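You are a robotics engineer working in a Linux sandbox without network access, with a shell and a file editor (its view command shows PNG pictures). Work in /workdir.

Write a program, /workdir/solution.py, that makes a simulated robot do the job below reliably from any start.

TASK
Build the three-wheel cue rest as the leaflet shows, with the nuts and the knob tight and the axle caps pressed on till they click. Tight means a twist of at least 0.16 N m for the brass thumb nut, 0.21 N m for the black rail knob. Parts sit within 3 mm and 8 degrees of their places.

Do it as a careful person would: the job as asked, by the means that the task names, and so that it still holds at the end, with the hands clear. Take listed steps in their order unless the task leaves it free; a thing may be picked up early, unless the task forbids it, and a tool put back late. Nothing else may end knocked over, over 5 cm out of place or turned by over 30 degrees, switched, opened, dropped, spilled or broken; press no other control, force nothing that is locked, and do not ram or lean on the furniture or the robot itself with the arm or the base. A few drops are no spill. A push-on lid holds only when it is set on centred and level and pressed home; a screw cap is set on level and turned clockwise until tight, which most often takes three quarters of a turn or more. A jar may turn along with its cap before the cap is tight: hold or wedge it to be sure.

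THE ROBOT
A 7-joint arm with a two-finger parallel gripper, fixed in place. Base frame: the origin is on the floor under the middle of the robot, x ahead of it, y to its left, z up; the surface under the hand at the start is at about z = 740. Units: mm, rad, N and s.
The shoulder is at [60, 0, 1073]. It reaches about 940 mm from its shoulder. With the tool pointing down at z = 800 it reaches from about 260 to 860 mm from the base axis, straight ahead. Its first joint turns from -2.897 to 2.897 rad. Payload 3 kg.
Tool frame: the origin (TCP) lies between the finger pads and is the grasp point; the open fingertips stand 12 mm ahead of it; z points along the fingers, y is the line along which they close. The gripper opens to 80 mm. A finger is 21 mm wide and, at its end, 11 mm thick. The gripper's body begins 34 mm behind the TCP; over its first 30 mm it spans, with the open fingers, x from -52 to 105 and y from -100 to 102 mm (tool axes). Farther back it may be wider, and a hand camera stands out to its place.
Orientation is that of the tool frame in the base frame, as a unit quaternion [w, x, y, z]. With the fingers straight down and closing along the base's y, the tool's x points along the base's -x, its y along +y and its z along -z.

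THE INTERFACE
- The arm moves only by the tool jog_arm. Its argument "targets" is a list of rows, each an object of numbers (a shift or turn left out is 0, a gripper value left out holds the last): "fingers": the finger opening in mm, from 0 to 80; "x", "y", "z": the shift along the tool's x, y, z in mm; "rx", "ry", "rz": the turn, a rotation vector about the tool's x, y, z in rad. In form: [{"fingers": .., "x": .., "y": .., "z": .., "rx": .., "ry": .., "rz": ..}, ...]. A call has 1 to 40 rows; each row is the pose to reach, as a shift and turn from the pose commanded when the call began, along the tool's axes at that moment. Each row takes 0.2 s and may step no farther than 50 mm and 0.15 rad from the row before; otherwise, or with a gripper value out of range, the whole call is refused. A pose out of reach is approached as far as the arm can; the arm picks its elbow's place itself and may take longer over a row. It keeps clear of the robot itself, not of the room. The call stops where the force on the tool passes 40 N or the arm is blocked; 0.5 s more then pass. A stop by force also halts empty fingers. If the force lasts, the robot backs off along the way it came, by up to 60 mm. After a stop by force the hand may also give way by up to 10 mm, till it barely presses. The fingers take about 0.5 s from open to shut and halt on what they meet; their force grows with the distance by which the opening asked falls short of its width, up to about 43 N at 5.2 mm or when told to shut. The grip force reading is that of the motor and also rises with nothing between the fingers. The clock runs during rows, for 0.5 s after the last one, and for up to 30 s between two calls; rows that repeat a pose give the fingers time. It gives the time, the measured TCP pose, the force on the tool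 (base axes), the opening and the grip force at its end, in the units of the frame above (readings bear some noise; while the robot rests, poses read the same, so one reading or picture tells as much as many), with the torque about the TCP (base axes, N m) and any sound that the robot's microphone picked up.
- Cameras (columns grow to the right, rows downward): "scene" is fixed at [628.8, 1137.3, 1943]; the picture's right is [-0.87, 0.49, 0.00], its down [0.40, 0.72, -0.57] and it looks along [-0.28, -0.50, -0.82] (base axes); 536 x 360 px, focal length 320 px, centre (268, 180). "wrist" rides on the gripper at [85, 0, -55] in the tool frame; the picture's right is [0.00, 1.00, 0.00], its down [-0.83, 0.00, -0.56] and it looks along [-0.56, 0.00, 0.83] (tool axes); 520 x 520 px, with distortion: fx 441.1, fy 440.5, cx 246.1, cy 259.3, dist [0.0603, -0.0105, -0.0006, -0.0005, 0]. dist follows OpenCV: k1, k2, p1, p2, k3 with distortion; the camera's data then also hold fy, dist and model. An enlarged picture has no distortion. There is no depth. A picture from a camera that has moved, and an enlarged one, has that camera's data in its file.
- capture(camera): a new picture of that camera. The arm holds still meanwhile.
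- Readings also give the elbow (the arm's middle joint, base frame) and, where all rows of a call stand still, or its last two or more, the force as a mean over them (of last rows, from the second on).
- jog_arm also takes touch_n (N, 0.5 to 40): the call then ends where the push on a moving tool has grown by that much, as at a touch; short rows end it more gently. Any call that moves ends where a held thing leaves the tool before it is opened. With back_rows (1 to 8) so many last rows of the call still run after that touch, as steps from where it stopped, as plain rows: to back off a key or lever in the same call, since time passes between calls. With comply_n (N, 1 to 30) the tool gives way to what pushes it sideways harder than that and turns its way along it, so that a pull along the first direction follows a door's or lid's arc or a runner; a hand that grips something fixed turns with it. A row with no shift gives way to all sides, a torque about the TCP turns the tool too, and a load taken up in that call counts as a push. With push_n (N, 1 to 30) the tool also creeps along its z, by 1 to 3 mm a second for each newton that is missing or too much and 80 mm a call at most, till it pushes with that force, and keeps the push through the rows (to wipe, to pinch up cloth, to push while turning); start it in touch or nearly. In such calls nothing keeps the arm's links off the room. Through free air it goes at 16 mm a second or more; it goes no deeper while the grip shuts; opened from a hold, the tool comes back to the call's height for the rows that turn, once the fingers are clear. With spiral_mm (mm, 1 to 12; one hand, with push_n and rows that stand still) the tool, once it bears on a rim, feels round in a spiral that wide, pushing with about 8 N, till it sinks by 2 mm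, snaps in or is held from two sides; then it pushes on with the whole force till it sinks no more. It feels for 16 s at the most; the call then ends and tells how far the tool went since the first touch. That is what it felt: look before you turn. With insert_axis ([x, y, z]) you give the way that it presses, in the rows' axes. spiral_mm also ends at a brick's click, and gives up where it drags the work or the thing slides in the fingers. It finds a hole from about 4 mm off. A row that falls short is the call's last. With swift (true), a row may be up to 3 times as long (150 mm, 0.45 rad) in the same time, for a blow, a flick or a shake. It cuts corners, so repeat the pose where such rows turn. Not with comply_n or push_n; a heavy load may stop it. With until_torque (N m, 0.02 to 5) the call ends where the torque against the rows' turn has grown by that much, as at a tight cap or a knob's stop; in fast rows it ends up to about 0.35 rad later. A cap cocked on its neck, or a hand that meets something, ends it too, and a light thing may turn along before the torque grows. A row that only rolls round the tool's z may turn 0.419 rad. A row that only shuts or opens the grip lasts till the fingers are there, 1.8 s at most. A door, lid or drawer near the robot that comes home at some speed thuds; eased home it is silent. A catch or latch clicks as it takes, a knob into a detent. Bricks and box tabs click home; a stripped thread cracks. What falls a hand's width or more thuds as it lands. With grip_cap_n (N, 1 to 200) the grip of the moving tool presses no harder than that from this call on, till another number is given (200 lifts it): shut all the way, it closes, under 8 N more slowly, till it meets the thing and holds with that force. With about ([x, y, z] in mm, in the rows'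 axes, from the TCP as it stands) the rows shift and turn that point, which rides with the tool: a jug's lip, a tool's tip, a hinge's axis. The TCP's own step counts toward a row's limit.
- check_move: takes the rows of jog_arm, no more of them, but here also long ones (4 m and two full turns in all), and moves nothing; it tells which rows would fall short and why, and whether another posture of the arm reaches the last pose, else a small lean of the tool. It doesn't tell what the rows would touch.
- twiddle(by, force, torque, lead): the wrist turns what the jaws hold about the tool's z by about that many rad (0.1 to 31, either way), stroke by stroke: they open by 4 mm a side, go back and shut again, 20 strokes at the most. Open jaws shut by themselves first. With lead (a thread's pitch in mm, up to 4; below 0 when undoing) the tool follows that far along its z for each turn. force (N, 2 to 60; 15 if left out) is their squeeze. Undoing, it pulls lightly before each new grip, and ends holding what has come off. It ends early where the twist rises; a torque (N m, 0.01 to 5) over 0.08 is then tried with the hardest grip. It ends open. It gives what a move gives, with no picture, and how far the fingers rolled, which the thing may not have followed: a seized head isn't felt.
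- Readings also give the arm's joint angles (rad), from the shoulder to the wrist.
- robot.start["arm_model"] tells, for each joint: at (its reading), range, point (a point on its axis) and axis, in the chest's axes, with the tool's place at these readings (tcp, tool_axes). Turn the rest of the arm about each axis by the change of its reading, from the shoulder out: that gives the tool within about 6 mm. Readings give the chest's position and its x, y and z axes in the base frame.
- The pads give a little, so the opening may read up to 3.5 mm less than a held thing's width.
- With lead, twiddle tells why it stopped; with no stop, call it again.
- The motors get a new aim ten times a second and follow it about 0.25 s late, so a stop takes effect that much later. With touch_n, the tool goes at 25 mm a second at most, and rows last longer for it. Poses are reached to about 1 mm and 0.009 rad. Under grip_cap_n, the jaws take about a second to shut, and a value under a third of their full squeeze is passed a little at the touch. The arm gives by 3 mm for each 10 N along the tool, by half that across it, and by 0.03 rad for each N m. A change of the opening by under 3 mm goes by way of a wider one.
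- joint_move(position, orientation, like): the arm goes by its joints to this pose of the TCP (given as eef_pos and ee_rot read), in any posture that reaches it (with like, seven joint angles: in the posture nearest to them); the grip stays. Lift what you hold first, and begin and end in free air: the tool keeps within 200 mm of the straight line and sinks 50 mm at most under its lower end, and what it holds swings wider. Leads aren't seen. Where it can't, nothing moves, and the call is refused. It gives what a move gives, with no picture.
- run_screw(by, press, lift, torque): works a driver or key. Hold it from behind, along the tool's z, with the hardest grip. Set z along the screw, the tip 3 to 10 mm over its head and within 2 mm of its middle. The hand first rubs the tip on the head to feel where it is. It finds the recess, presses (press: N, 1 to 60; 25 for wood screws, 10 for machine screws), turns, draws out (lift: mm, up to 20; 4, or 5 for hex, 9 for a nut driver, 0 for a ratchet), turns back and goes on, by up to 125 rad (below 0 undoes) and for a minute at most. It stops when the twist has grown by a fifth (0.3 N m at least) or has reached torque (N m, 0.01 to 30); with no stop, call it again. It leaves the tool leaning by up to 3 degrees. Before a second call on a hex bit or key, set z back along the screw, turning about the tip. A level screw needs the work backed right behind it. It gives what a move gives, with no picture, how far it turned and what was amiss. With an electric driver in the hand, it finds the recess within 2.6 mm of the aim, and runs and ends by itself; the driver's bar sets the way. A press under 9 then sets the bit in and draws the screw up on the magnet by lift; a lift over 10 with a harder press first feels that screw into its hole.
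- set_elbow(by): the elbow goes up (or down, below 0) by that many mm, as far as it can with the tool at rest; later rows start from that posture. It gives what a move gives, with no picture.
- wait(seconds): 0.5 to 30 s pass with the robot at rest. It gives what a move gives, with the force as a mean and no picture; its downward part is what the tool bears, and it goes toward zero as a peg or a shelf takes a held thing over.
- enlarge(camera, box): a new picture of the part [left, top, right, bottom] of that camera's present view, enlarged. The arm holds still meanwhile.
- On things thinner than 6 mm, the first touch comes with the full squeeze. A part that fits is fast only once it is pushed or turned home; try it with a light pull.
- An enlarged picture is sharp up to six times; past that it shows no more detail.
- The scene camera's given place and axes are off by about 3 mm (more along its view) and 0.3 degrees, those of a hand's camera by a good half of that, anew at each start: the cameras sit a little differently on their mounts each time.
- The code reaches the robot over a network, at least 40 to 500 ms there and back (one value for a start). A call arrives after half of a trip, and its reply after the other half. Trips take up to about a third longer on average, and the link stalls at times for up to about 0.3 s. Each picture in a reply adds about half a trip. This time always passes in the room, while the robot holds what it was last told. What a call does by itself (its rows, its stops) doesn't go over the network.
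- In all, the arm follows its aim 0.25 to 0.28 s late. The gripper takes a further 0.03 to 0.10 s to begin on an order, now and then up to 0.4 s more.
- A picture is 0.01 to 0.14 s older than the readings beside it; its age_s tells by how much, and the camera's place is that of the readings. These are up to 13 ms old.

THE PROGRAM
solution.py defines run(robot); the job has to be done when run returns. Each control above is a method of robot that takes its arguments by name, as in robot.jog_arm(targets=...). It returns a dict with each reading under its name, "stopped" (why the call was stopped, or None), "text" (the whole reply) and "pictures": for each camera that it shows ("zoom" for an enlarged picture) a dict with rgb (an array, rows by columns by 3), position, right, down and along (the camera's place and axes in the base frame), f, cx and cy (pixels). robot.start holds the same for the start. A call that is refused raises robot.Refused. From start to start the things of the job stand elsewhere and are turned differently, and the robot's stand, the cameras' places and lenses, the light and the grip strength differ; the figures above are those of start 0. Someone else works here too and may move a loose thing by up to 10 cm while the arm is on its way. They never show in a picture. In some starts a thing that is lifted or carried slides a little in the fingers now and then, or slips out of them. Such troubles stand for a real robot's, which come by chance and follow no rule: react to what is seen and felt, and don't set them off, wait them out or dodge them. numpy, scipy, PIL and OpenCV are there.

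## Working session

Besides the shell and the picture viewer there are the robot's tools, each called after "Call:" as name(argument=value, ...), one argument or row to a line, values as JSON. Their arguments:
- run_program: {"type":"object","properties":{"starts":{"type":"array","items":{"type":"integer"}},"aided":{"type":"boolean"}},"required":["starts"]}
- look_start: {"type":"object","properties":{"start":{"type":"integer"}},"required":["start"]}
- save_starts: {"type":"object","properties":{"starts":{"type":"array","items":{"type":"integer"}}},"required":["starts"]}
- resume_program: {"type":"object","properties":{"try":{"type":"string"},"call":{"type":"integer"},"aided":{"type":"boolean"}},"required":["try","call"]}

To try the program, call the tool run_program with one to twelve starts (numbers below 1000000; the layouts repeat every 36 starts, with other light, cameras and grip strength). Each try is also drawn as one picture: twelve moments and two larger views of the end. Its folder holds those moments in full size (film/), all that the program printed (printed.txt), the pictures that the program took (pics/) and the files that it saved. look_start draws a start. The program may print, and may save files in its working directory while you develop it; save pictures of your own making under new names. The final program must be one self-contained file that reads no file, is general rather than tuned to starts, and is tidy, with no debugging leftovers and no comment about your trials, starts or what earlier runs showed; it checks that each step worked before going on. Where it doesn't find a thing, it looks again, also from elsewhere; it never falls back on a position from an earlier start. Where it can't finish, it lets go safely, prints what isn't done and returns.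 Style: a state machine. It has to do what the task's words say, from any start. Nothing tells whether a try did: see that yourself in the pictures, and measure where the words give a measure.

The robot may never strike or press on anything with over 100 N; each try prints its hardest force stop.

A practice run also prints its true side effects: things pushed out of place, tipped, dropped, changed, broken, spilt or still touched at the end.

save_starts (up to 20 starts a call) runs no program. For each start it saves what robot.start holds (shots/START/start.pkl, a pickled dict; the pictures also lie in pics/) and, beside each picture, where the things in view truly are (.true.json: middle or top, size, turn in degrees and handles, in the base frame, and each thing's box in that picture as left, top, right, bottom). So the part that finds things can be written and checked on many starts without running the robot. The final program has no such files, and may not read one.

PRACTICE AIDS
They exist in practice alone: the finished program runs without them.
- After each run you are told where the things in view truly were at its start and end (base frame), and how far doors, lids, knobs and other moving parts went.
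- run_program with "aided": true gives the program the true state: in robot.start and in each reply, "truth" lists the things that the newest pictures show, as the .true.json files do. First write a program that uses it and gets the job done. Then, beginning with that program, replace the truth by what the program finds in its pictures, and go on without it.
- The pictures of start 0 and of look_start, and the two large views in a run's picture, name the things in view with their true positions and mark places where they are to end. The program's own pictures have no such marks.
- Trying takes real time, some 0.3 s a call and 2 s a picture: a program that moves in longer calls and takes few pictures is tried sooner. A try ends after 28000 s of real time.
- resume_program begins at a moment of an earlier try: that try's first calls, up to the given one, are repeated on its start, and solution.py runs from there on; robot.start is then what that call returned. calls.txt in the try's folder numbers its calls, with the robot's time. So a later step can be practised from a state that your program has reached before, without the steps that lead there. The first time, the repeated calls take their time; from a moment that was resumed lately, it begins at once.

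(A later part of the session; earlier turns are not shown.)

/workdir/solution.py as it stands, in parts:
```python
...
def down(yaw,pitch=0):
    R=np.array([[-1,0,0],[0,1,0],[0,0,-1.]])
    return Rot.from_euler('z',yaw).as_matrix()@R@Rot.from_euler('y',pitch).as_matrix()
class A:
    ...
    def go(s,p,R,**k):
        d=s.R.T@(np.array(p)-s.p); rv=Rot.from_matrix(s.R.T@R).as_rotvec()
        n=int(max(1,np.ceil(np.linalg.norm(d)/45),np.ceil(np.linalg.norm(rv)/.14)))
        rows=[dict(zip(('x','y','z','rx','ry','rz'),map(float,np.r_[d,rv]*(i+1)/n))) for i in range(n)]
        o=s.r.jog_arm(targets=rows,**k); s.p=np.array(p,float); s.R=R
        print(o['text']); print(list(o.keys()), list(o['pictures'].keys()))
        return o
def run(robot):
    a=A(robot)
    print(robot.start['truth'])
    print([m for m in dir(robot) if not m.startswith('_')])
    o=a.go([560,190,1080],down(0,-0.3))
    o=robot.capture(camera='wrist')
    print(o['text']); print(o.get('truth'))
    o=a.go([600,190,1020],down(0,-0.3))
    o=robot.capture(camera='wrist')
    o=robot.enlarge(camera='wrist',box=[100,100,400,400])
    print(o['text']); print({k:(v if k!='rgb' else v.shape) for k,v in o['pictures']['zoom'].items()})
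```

```bash
cd /workdir; ls -R runs/003_start18; cat runs/003_start18/printed.txt | head -40; cat runs/003_start18/calls.txt
```

```text
runs/003_start18:
calls.txt
film
film.png
pics
printed.txt
solution.py

runs/003_start18/film:
00_0s.png
01_0s.png
02_0s.png
03_0s.png
04_0s.png
05_0s.png
06_4s.png
07_4s.png
08_4s.png
09_4s.png
10_4s.png
11_4s.png

runs/003_start18/pics:
000_scene.json
000_scene.png
000_wrist.json
000_wrist.png
002_wrist.json
002_wrist.png
004_wrist.json
004_wrist.png
005_zoom.json
005_zoom.png
[{'name': 'blue slide arm', 'centre': [472.0, 430.0, 766.0], 'size': [80.0, 20.0, 35.0], 'yaw': 88.0, 'tilt': 0, 'foot_top_z': [749.0, 784.0]}, {'name': 'white nylon spacer', 'centre': [440.0, -212.0, 744.0], 'size': [14.0, 14.0, 8.0], 'yaw': -25.0, 'tilt': 0, 'foot_top_z': [740.0, 748.0]}, {'name': 'blue slide arm', 'centre': [447.0, 533.0, 766.0], 'size': [80.0, 20.0, 35.0], 'yaw': -14.0, 'tilt': 0, 'foot_top_z': [749.0, 784.0]}, {'name': 'white nylon spacer', 'centre': [492.0, -83.0, 753.0], 'size': [14.0, 14.0, 8.0], 'yaw': -99.0, 'tilt': 0, 'foot_top_z': [749.0, 757.0]}, {'name': 'orange rest wheel', 'centre': [666.0, 80.0, 754.0], 'size': [25.0, 25.0, 10.0], 'yaw': -180.0, 'tilt': 0, 'foot_top_z': [749.0, 759.0]}, {'name': 'blue slide arm', 'centre': [704.0, 443.0, 763.0], 'size': [80.0, 20.0, 35.0], 'yaw': 21.0, 'tilt': 7, 'foot_top_z': [740.0, 785.0]}, {'name': 'white nylon spacer', 'centre': [460.0, 64.0, 753.0], 'size': [14.0, 14.0, 8.0], 'yaw': -112.0, 'tilt': 0, 'foot_top_z': [749.0, 757.0]}, {'name': 'orange rest wheel', 'centre': [567.0, -197.0, 745.0], 'size': [25.0, 25.0, 10.0], 'yaw': -46.0, 'tilt': 0, 'foot_top_z': [740.0, 750.0]}, {'name': 'rail clamp bar', 'centre': [649.0, 355.0, 754.0], 'size': [100.0, 22.0, 10.0], 'yaw': -47.0, 'tilt': 0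, 'foot_top_z': [749.0, 759.0]}, {'name': 'brass thumb nut', 'centre': [507.0, -234.0, 748.0], 'size': [25.0, 25.0, 15.0], 'yaw': 5.0, 'tilt': 0, 'foot_top_z': [740.0, 755.0]}, {'name': 'brass thumb nut', 'centre': [619.0, -91.0, 756.0], 'size': [25.0, 25.0, 15.0], 'yaw': -95.0, 'tilt': 0, 'foot_top_z': [749.0, 764.0]}, {'name': 'black axle cap', 'centre': [689.0, -83.0, 745.0], 'size': [15.0, 15.0, 11.0], 'yaw': 177.0, 'tilt': 0, 'foot_top_z': [740.0, 751.0]}, {'name': 'black axle cap', 'centre': [589.0, -155.0, 754.0], 'size': [15.0, 15.0, 11.0], 'yaw': -123.0, 'tilt': 0, 'foot_top_z': [749.0, 760.0]}, {'name': 'black rail knob', 'centre': [668.0, -4.0, 758.0], 'size': [33.0, 33.0, 19.0], 'yaw': 28.0, 'tilt': 0, 'foot_top_z': [749.0, 768.0]}, {'name': 'cue rest frame', 'centre': [526.0, 190.0, 773.0], 'size': [198.0, 227.0, 49.0], 'yaw': -90.0, 'tilt': 0, 'foot_top_z': [749.0, 798.0]}, {'name': 'cue rest board', 'centre': [533.0, 190.0, 750.0], 'size': [700.0, 280.0, 20.0], 'yaw': -90.0, 'tilt': 0, 'foot_top_z': [740.0, 760.0]}]
['Refused', 'start']
clock: 2.0
eef_pos: [561.3, 191.7, 1081.3]
ee_rot: [0.149, 0.0, 0.989, -0.002]
wrist_force: [-0.1, -0.3, 0.1]
moment: [0.05, -0.02, 0.01]
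grip_width: 79.9
gripper_force: 0.1
joint angles: [0.084, -0.173, 0.297, 2.318, -0.096, 0.716, 0.449]
elbow: [81.4, 26.5, 1398.0]
joints allow a turn about the tool's z of: [2.443, -4.189]
chest position: [-0.2, -0.0, 1073.0]
chest axes: [[1.0, 0.0001, 0.0001], [-0.0001, 1.0, 0.0001], [-0.0001, -0.0001, 1.0]]
['stopped', 'text', 'clock', 'eef_pos', 'ee_rot', 'wrist_force', 'moment', 'grip_width', 'gripper_force', 'joint angles', 'elbow', "joints allow a turn about the tool's z of", 'chest position', 'chest axes', 'truth', 'pictures'] []
taken
[{'name': 'blue slide arm', 'centre': [472.0, 430.0, 766.0], 'size': [80.0, 20.0, 35.0], 'yaw': 88.0, 'tilt': 0, 'foot_top_z': [749.0, 784.0]}, {'name': 'blue slide arm', 'centre': [447.0, 533.0, 766.0], 'size': [80.0, 20.0, 35.0], 'yaw': -14.0, 'tilt': 0, 'foot_top_z': [749.0, 784.0]}, {'name': 'orange rest wheel', 'centre': [666.0, 80.0, 754.0], 'size': [25.0, 25.0, 10.0], 'yaw': -180.0, 'tilt': 0, 'foot_top_z': [749.0, 759.0]}, {'name': 'blue slide arm', 'centre': [704.0, 443.0, 763.0], 'size': [80.0, 20.0, 35.0], 'yaw': 21.0, 'tilt': 7, 'foot_top_z': [740.0, 785.0]}, {'name': 'rail clamp bar', 'centre': [649.0, 355.0, 754.0], 'size': [100.0, 22.0, 10.0], 'yaw': -47.0, 'tilt': 0, 'foot_top_z': [749.0, 759.0]}, {'name': 'black rail knob', 'centre': [668.0, -4.0, 758.0], 'size': [33.0, 33.0, 19.0], 'yaw': 28.0, 'tilt': 0, 'foot_top_z': [749.0, 768.0]}, {'name': 'cue rest frame', 'centre': [526.0, 190.0, 773.0], 'size': [198.0, 227.0, 49.0], 'yaw': -90.0, 'tilt': 0, 'foot_top_z': [749.0, 798.0]}, {'name': 'cue rest board', 'centre': [533.0, 190.0, 750.0], 'size': [700.0, 280.0, 20.0], 'yaw': -90.0, 'tilt': 0, 'foot_top_z': [740.0, 760.0]}, {'name': 'cue rest leaflet', 'centre': [828.0, 140.0, 873.0], 'size': [420.0, 193.0, 265.0], 'yaw':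 -86.0, 'tilt': 0, 'foot_top_z': [740.0, 1005.0]}]
clock: 3.5
eef_pos: [601.2, 191.8, 1021.6]
ee_rot: [0.148, 0.0, 0.989, -0.001]
wrist_force: [-0.1, 0.4, -0.5]
moment: [0.02, 0.0, -0.02]
grip_width: 79.9
gripper_force: 0.0
joint angles: [0.059, 0.024, 0.293, 2.264, -0.201, 0.585, 0.508]
elbow: [145.3, 28.1, 1385.5]
joints allow a turn about the tool's z of: [1.571, -4.014]
chest position: [-0.2, -0.0, 1073.0]
chest axes: [[1.0, 0.0, 0.0001], [0.0, 1.0, 0.0], [-0.0001, 0.0, 1.0]]
['stopped', 'text', 'clock', 'eef_pos', 'ee_rot', 'wrist_force', 'moment', 'grip_width', 'gripper_force', 'joint angles', 'elbow', "joints allow a turn about the tool's z of", 'chest position', 'chest axes', 'truth', 'pictures'] []
1.74 times; it has an f, cx and cy of its own
{'position': array([ 503.6,  191.2, 1049.7]), 'right': array([ 0.0012,  1.    , -0.0021]), 'down': array([0.6263, 0.0009, 0.7796]), 'along': array([ 0.7796, -0.0023, -0.6263]), 'f': 768.6, 'cx': 253.2, 'cy': 275.6, 'age_s': 0.083, 'rgb': (520, 520, 3)}
1 2.0 s jog_arm
2 2.3 s capture
3 3.5 s jog_arm
4 3.8 s capture
5 4.2 s enlarge
```

View /workdir/runs/003_start18/film.png

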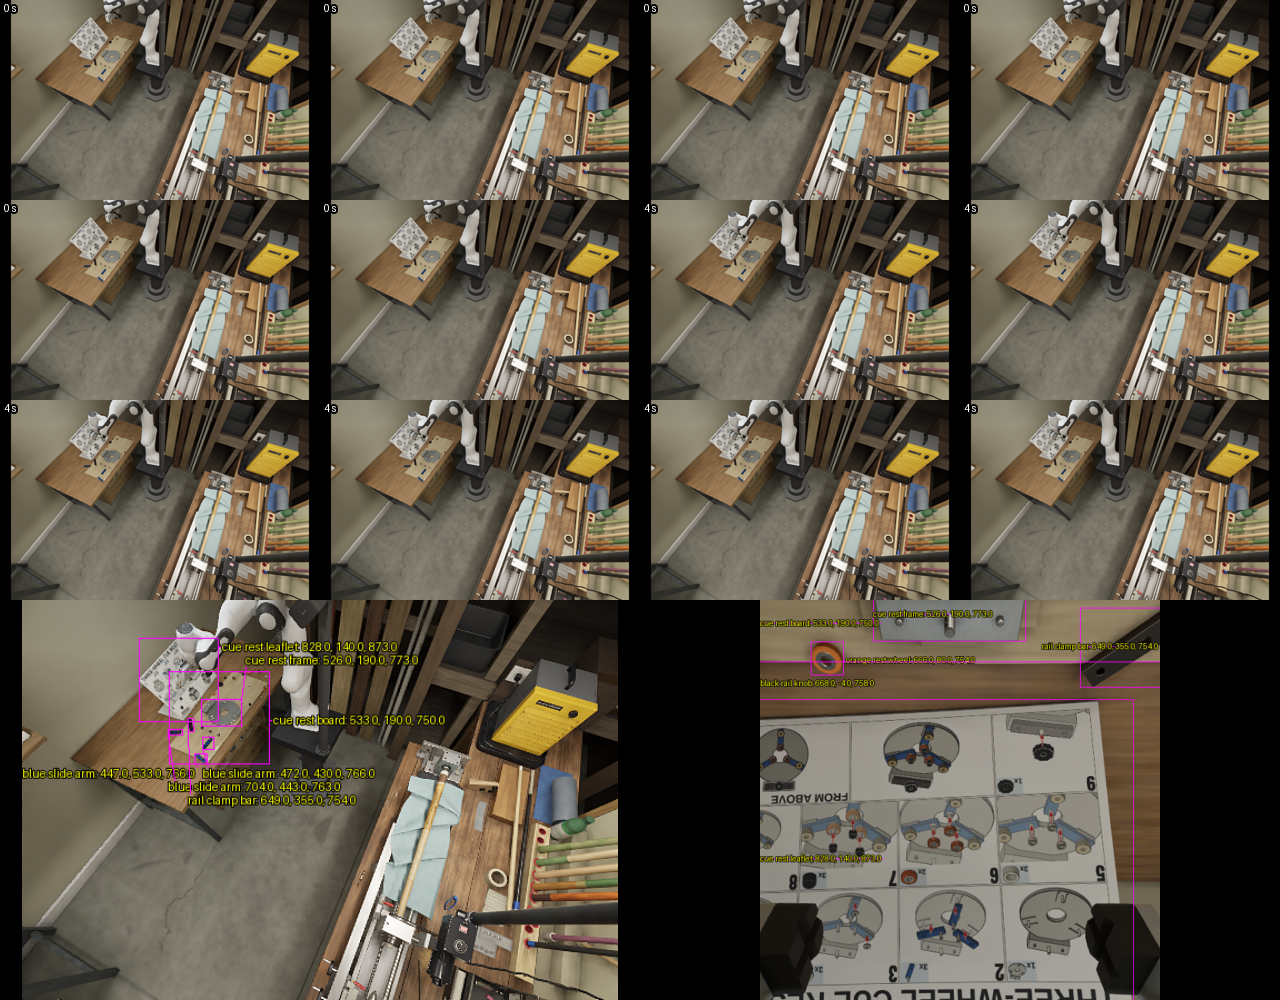

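```bash
cd /workdir; python3 - <<'E'
s=open('solution.py').read()
s=s[:s.index('def run')]
s=s.replace("        print(o['text']); print(list(o.keys()), list(o['pictures'].keys()))\n","")
open('tmp/base0.py','w').write(s)
s+='''
def run(robot):
    a=A(robot)
    o=a.go([590,140,1070],down(0,-0.3))
    o=robot.capture(camera='wrist')
    for t in (0,130,260):
        for l in (0,110,220,330):
            o=robot.enlarge(camera='wrist',box=[l,t+70,l+190,t+260])
'''
open('solution.py','w').write(s)
E
```

```text
(no output)
```

Call:
run_program(
  starts=[18],
)

```text
start 18: the program ran to its end; ended at 7 s after 14 calls; force stops 0; side effects: none; picture: runs/004_start18/film.png
truly, at the start (base frame, mm): blue slide arm middle [472.0, 430.0, 766.0], turned 88.0 degrees; white nylon spacer middle [440.0, -212.0, 744.0], turned -25.0 degrees; blue slide arm middle [447.0, 533.0, 766.0], turned -14.0 degrees; white nylon spacer middle [492.0, -83.0, 753.0], turned -99.0 degrees; orange rest wheel middle [666.0, 80.0, 754.0], turned -180.0 degrees; blue slide arm middle [704.0, 443.0, 763.0], turned 21.0 degrees; white nylon spacer middle [460.0, 64.0, 753.0], turned -112.0 degrees; orange rest wheel middle [567.0, -197.0, 745.0], turned -46.0 degrees; rail clamp bar middle [649.0, 355.0, 754.0], turned -47.0 degrees; brass thumb nut middle [507.0, -234.0, 748.0], turned 5.0 degrees; brass thumb nut middle [619.0, -91.0, 756.0], turned -95.0 degrees; black axle cap middle [689.0, -83.0, 745.0], turned 177.0 degrees; black axle cap middle [589.0, -155.0, 754.0], turned -123.0 degrees; black rail knob middle [668.0, -4.0, 758.0], turned 28.0 degrees; cue rest frame middle [526.0, 190.0, 773.0], turned -90.0 degrees; cue rest board middle [533.0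, 190.0, 750.0], turned -90.0 degrees
truly, at the end (base frame, mm): blue slide arm middle [472.0, 430.0, 766.0], turned 88.0 degrees; blue slide arm middle [447.0, 533.0, 766.0], turned -14.0 degrees; orange rest wheel middle [666.0, 80.0, 754.0], turned -180.0 degrees; blue slide arm middle [704.0, 443.0, 763.0], turned 21.0 degrees; rail clamp bar middle [649.0, 355.0, 754.0], turned -47.0 degrees; black axle cap middle [689.0, -83.0, 745.0], turned 177.0 degrees; black rail knob middle [668.0, -4.0, 758.0], turned 28.0 degrees; cue rest frame middle [526.0, 190.0, 773.0], turned -90.0 degrees; cue rest board middle [533.0, 190.0, 750.0], turned -90.0 degrees; cue rest leaflet middle [828.0, 140.0, 873.0], turned -86.0 degrees
```

```bash
cd /workdir; python3 - <<'E'
import cv2,numpy as np
ims=[cv2.imread(f'runs/004_start18/pics/{i:03d}_zoom.png') for i in range(3,15)]
m=np.vstack([np.hstack(ims[i*4:i*4+4]) for i in range(3)])[::-1,::-1]
m=np.clip(m*1.5,0,255).astype(np.uint8)
cv2.imwrite('tmp/leaf.png',m)
E
```

```text
[ WARN:0@0.066] global loadsave.cpp:275 findDecoder imread_('runs/004_start18/pics/011_zoom.png'): can't open/read file: check file path/integrity
Traceback (most recent call last):
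  File "<stdin>", line 3, in <module>
ValueError: all the input arrays must have same number of dimensions, but the array at index 0 has 1 dimension(s) and the array at index 1 has 3 dimension(s)
```

View /workdir/tmp/leaf.png

```text
The path /workdir/tmp/leaf.png does not exist. Please provide a valid path.
```

```bash
cd /workdir; ls runs/004_start18/pics/; cat runs/004_start18/printed.txt; python3 - <<'E'
import cv2,numpy as np,glob
fs=sorted(glob.glob('runs/004_start18/pics/*_zoom.png'))
ims=[cv2.imread(f) for f in fs]
while len(ims)%4: ims.append(ims[0]*0)
m=np.vstack([np.hstack(ims[i*4:i*4+4]) for i in range(len(ims)//4)])[::-1,::-1]
m=np.clip(m*1.5,0,255).astype(np.uint8)
cv2.imwrite('tmp/leaf.png',m)
E
```

```text
000_scene.json
000_scene.png
000_wrist.json
000_wrist.png
002_wrist.json
002_wrist.png
003_zoom.json
003_zoom.png
004_zoom.json
004_zoom.png
005_zoom.json
005_zoom.png
006_zoom.json
006_zoom.png
007_zoom.json
007_zoom.png
008_zoom.json
008_zoom.png
009_zoom.json
009_zoom.png
010_zoom.json
010_zoom.png
012_zoom.json
012_zoom.png
013_zoom.json
013_zoom.png
014_zoom.json
014_zoom.png
015_zoom.json
015_zoom.png
```

View /workdir/tmp/leaf.png

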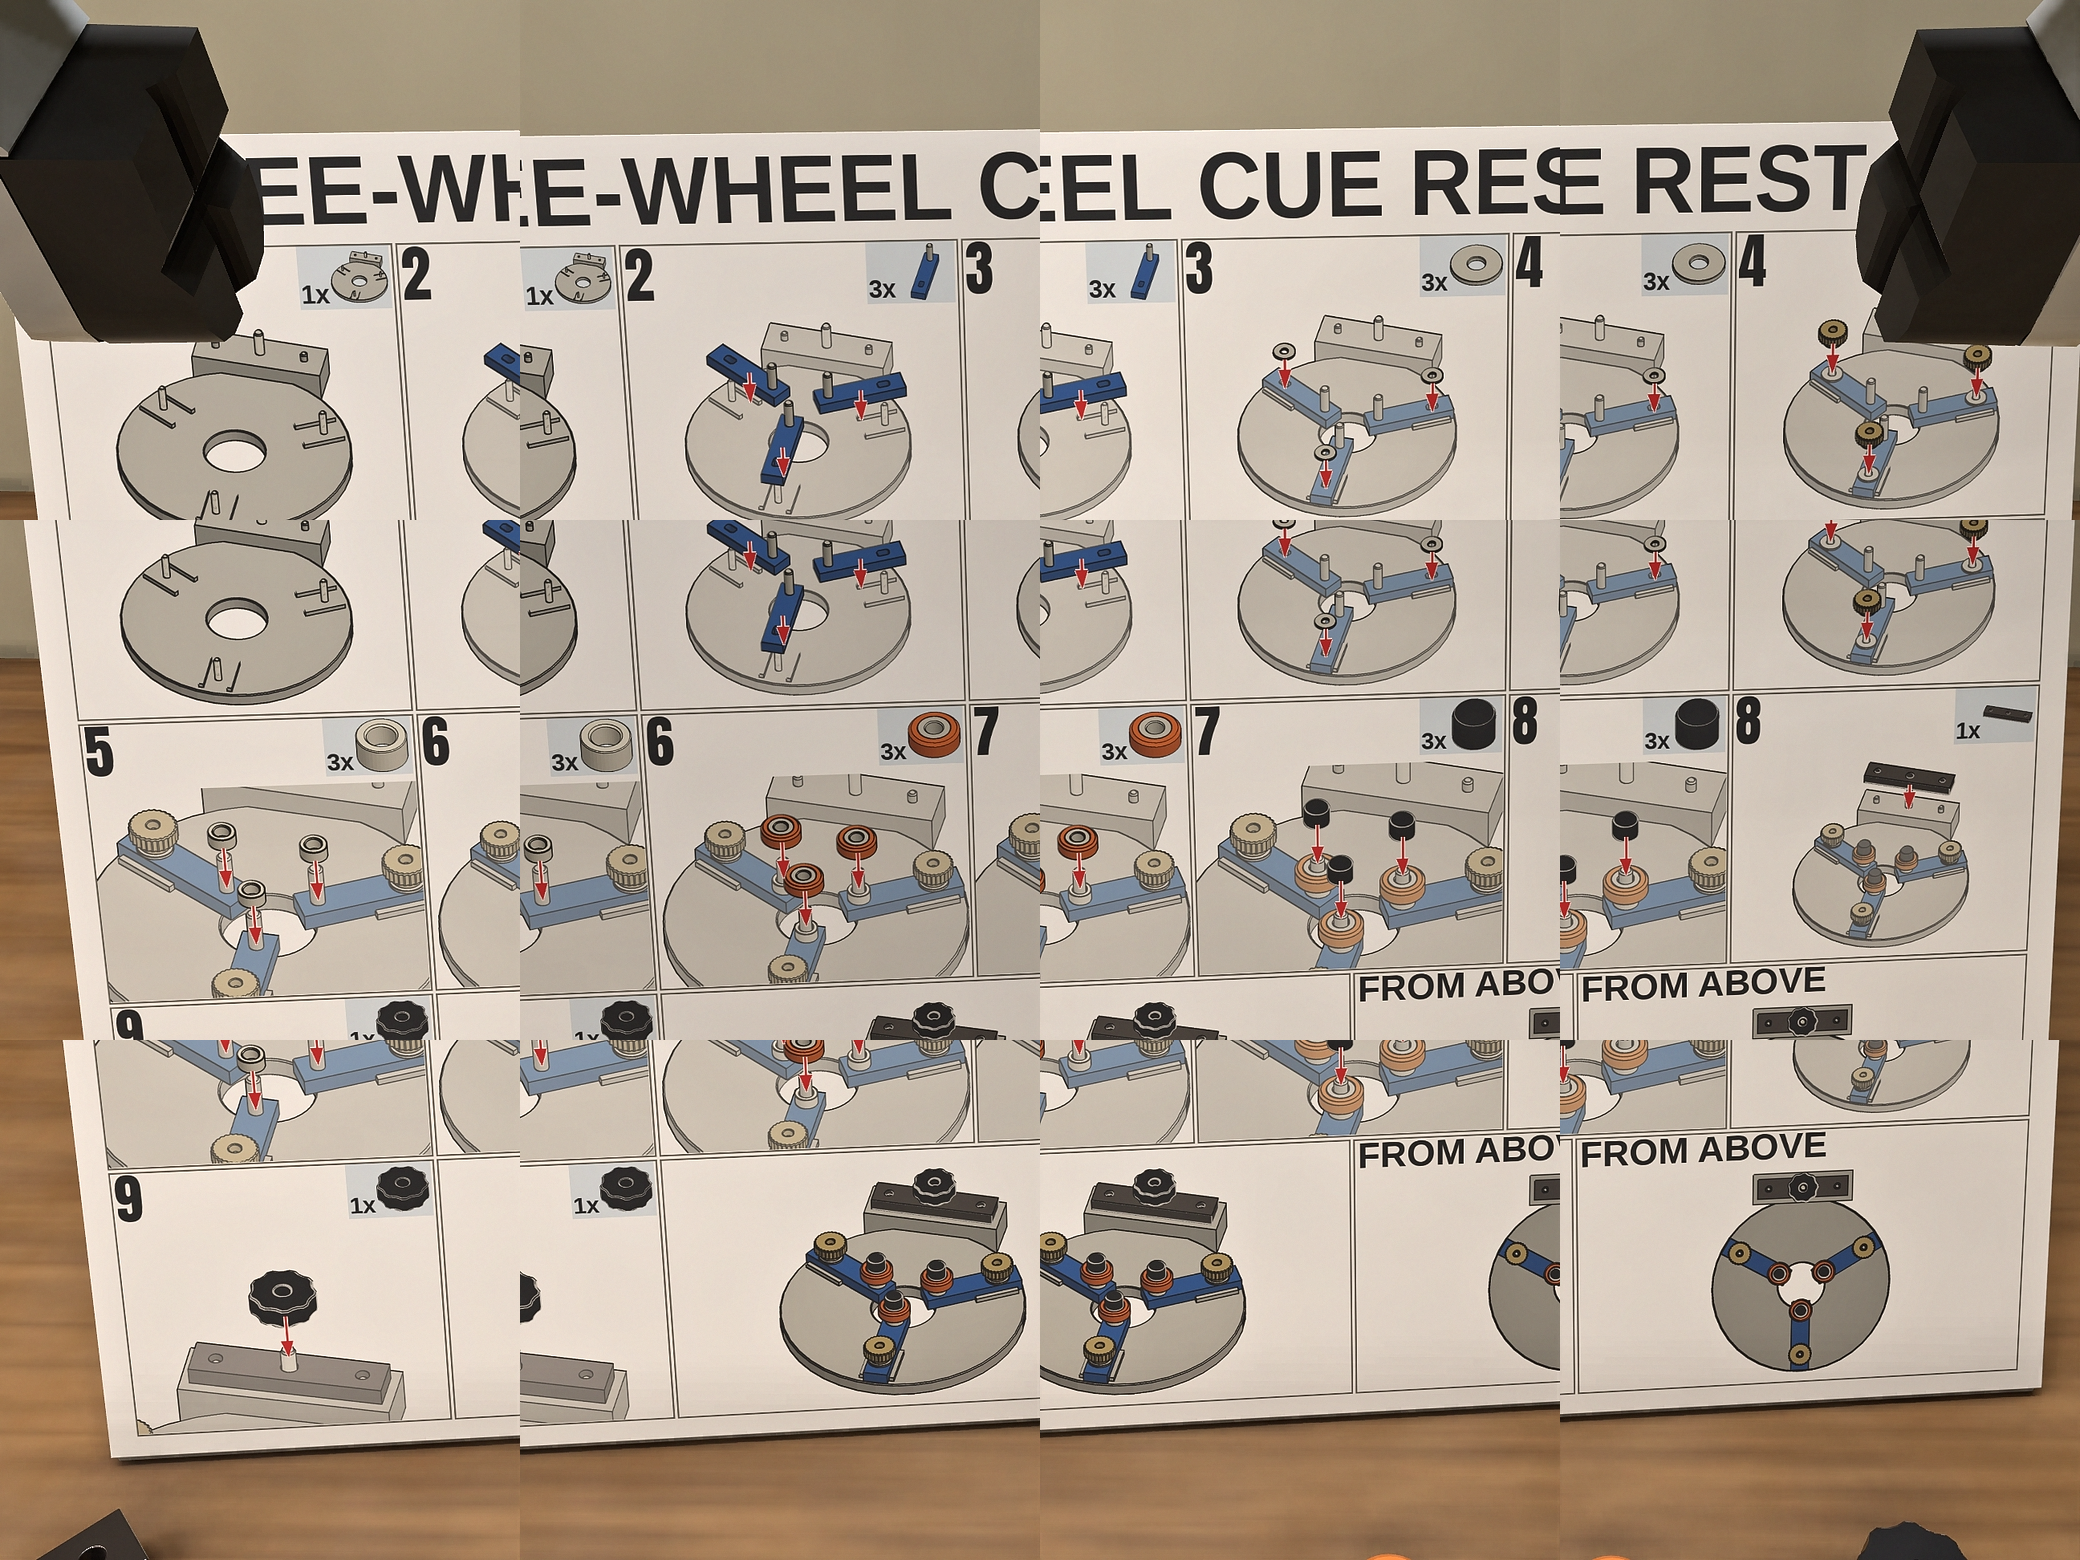

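```bash
cd /workdir; cat >> tmp/base0.py <<'E'
import pickle
CAM=np.array([85,0,-55.]); ALONG=np.array([-0.5618,0,0.8273])
def view(a,robot,target,dist,yaw,pitch,half,name):
    R=down(yaw,pitch)
    cam=np.array(target)-R@ALONG*dist
    p=cam-R@CAM
    hi=max(a.p[2],p[2],900)
    a.go([a.p[0],a.p[1],hi],a.R); a.go([p[0],p[1],hi],R); 
    o=a.go(p,R)
    robot.wait(seconds=0.5)
    h=half*441/dist
    o=robot.enlarge(camera='wrist',box=[int(246-h),int(259-h),int(246+h),int(259+h)])
    pickle.dump(o['pictures']['zoom'],open(name+'.pkl','wb'))
E
cp tmp/base0.py solution.py; cat >> solution.py <<'E'
def run(robot):
    a=A(robot)
    T=dict(frame=([519,190,765],300,140),stud=([440,190,765],200,30),rail=([628,190,780],200,62),arm=([472,430,760],200,50),
      bar=([649,355,757],200,58),nut=([619,-91,757],200,22),knob=([668,-4,760],200,25),cap=([589,-155,755],200,20),wheel=([666,80,755],200,22),spacer=([492,-83,753],200,20),washer=([533,350,757],200,22))
    for k,(t,d,h) in T.items():
        view(a,robot,t,d,0,0.596,h,k+'_top')
        view(a,robot,t,d,0,-0.25,h,k+'_side')
    a.go([500,190,950],down(0))
    robot.jog_arm(targets=[{'fingers':20}])
    o=robot.enlarge(camera='wrist',box=[126,330,366,520]);pickle.dump(o['pictures']['zoom'],open('f20.pkl','wb'))
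    robot.jog_arm(targets=[{'fingers':0}])
    o=robot.enlarge(camera='wrist',box=[126,330,366,520]);pickle.dump(o['pictures']['zoom'],open('f0.pkl','wb'))
E
```

```text
(no output)
```

Call:
run_program(
  starts=[18],
  aided=true,
)

```text
start 18: the program ran to its end; ended at 142 s after 115 calls; force stops 0; side effects: none; picture: runs/005_start18/film.png
truly, at the start (base frame, mm): blue slide arm middle [472.0, 430.0, 766.0], turned 88.0 degrees; white nylon spacer middle [440.0, -212.0, 744.0], turned -25.0 degrees; blue slide arm middle [447.0, 533.0, 766.0], turned -14.0 degrees; white nylon spacer middle [492.0, -83.0, 753.0], turned -99.0 degrees; orange rest wheel middle [666.0, 80.0, 754.0], turned -180.0 degrees; blue slide arm middle [704.0, 443.0, 763.0], turned 21.0 degrees; white nylon spacer middle [460.0, 64.0, 753.0], turned -112.0 degrees; orange rest wheel middle [567.0, -197.0, 745.0], turned -46.0 degrees; rail clamp bar middle [649.0, 355.0, 754.0], turned -47.0 degrees; brass thumb nut middle [507.0, -234.0, 748.0], turned 5.0 degrees; brass thumb nut middle [619.0, -91.0, 756.0], turned -95.0 degrees; black axle cap middle [689.0, -83.0, 745.0], turned 177.0 degrees; black axle cap middle [589.0, -155.0, 754.0], turned -123.0 degrees; black rail knob middle [668.0, -4.0, 758.0], turned 28.0 degrees; cue rest frame middle [526.0, 190.0, 773.0], turned -90.0 degrees; cue rest board middle [533.0, 190.0, 750.0], turned -90.0 degrees
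truly, at the end (base frame, mm): blue slide arm middle [472.0, 430.0, 766.0], turned 88.0 degrees; blue slide arm middle [447.0, 533.0, 766.0], turned -14.0 degrees; wide steel washer middle [505.0, 350.0, 758.0], turned -90.0 degrees; orange rest wheel middle [666.0, 80.0, 754.0], turned -180.0 degrees; blue slide arm middle [704.0, 443.0, 763.0], turned 21.0 degrees; wide steel washer middle [565.0, 350.0, 758.0], turned -90.0 degrees; white nylon spacer middle [460.0, 64.0, 753.0], turned -112.0 degrees; rail clamp bar middle [649.0, 355.0, 754.0], turned -47.0 degrees; black rail knob middle [668.0, -4.0, 758.0], turned 28.0 degrees; cue rest frame middle [526.0, 190.0, 773.0], turned -90.0 degrees; cue rest board middle [533.0, 190.0, 750.0], turned -90.0 degrees; cue rest leaflet middle [828.0, 140.0, 873.0], turned -86.0 degrees
```

```bash
cd /workdir; ls runs/005_start18/ ; cat runs/005_start18/printed.txt; python3 - <<'E'
import cv2,numpy as np,glob,pickle
D='runs/005_start18/'
def L(n):
    import os
    f=glob.glob(D+'**/'+n+'.pkl',recursive=True)[0]
    im=pickle.load(open(f,'rb'))['rgb'][...,::-1]
    return cv2.resize(im,(520,520)) if im.shape[:2]!=(520,520) else im
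ks='frame stud rail arm'.split()
cv2.imwrite('tmp/a.png',np.vstack([np.hstack([L(k+s) for k in ks]) for s in('_top','_side')]))
ks='bar nut knob cap'.split()
cv2.imwrite('tmp/b.png',np.vstack([np.hstack([L(k+s) for k in ks]) for s in('_top','_side')]))
ks='wheel spacer washer'.split()
cv2.imwrite('tmp/c.png',np.vstack([np.hstack([L(k+s) for k in ks]+[L(f)]) for s,f in(('_top','f20'),('_side','f0'))]))
E
```

```text
arm_side.pkl
arm_top.pkl
bar_side.pkl
bar_top.pkl
calls.txt
cap_side.pkl
cap_top.pkl
f0.pkl
f20.pkl
film
film.png
frame_side.pkl
frame_top.pkl
knob_side.pkl
knob_top.pkl
nut_side.pkl
nut_top.pkl
pics
printed.txt
rail_side.pkl
rail_top.pkl
solution.py
spacer_side.pkl
spacer_top.pkl
stud_side.pkl
stud_top.pkl
washer_side.pkl
washer_top.pkl
wheel_side.pkl
wheel_top.pkl
```

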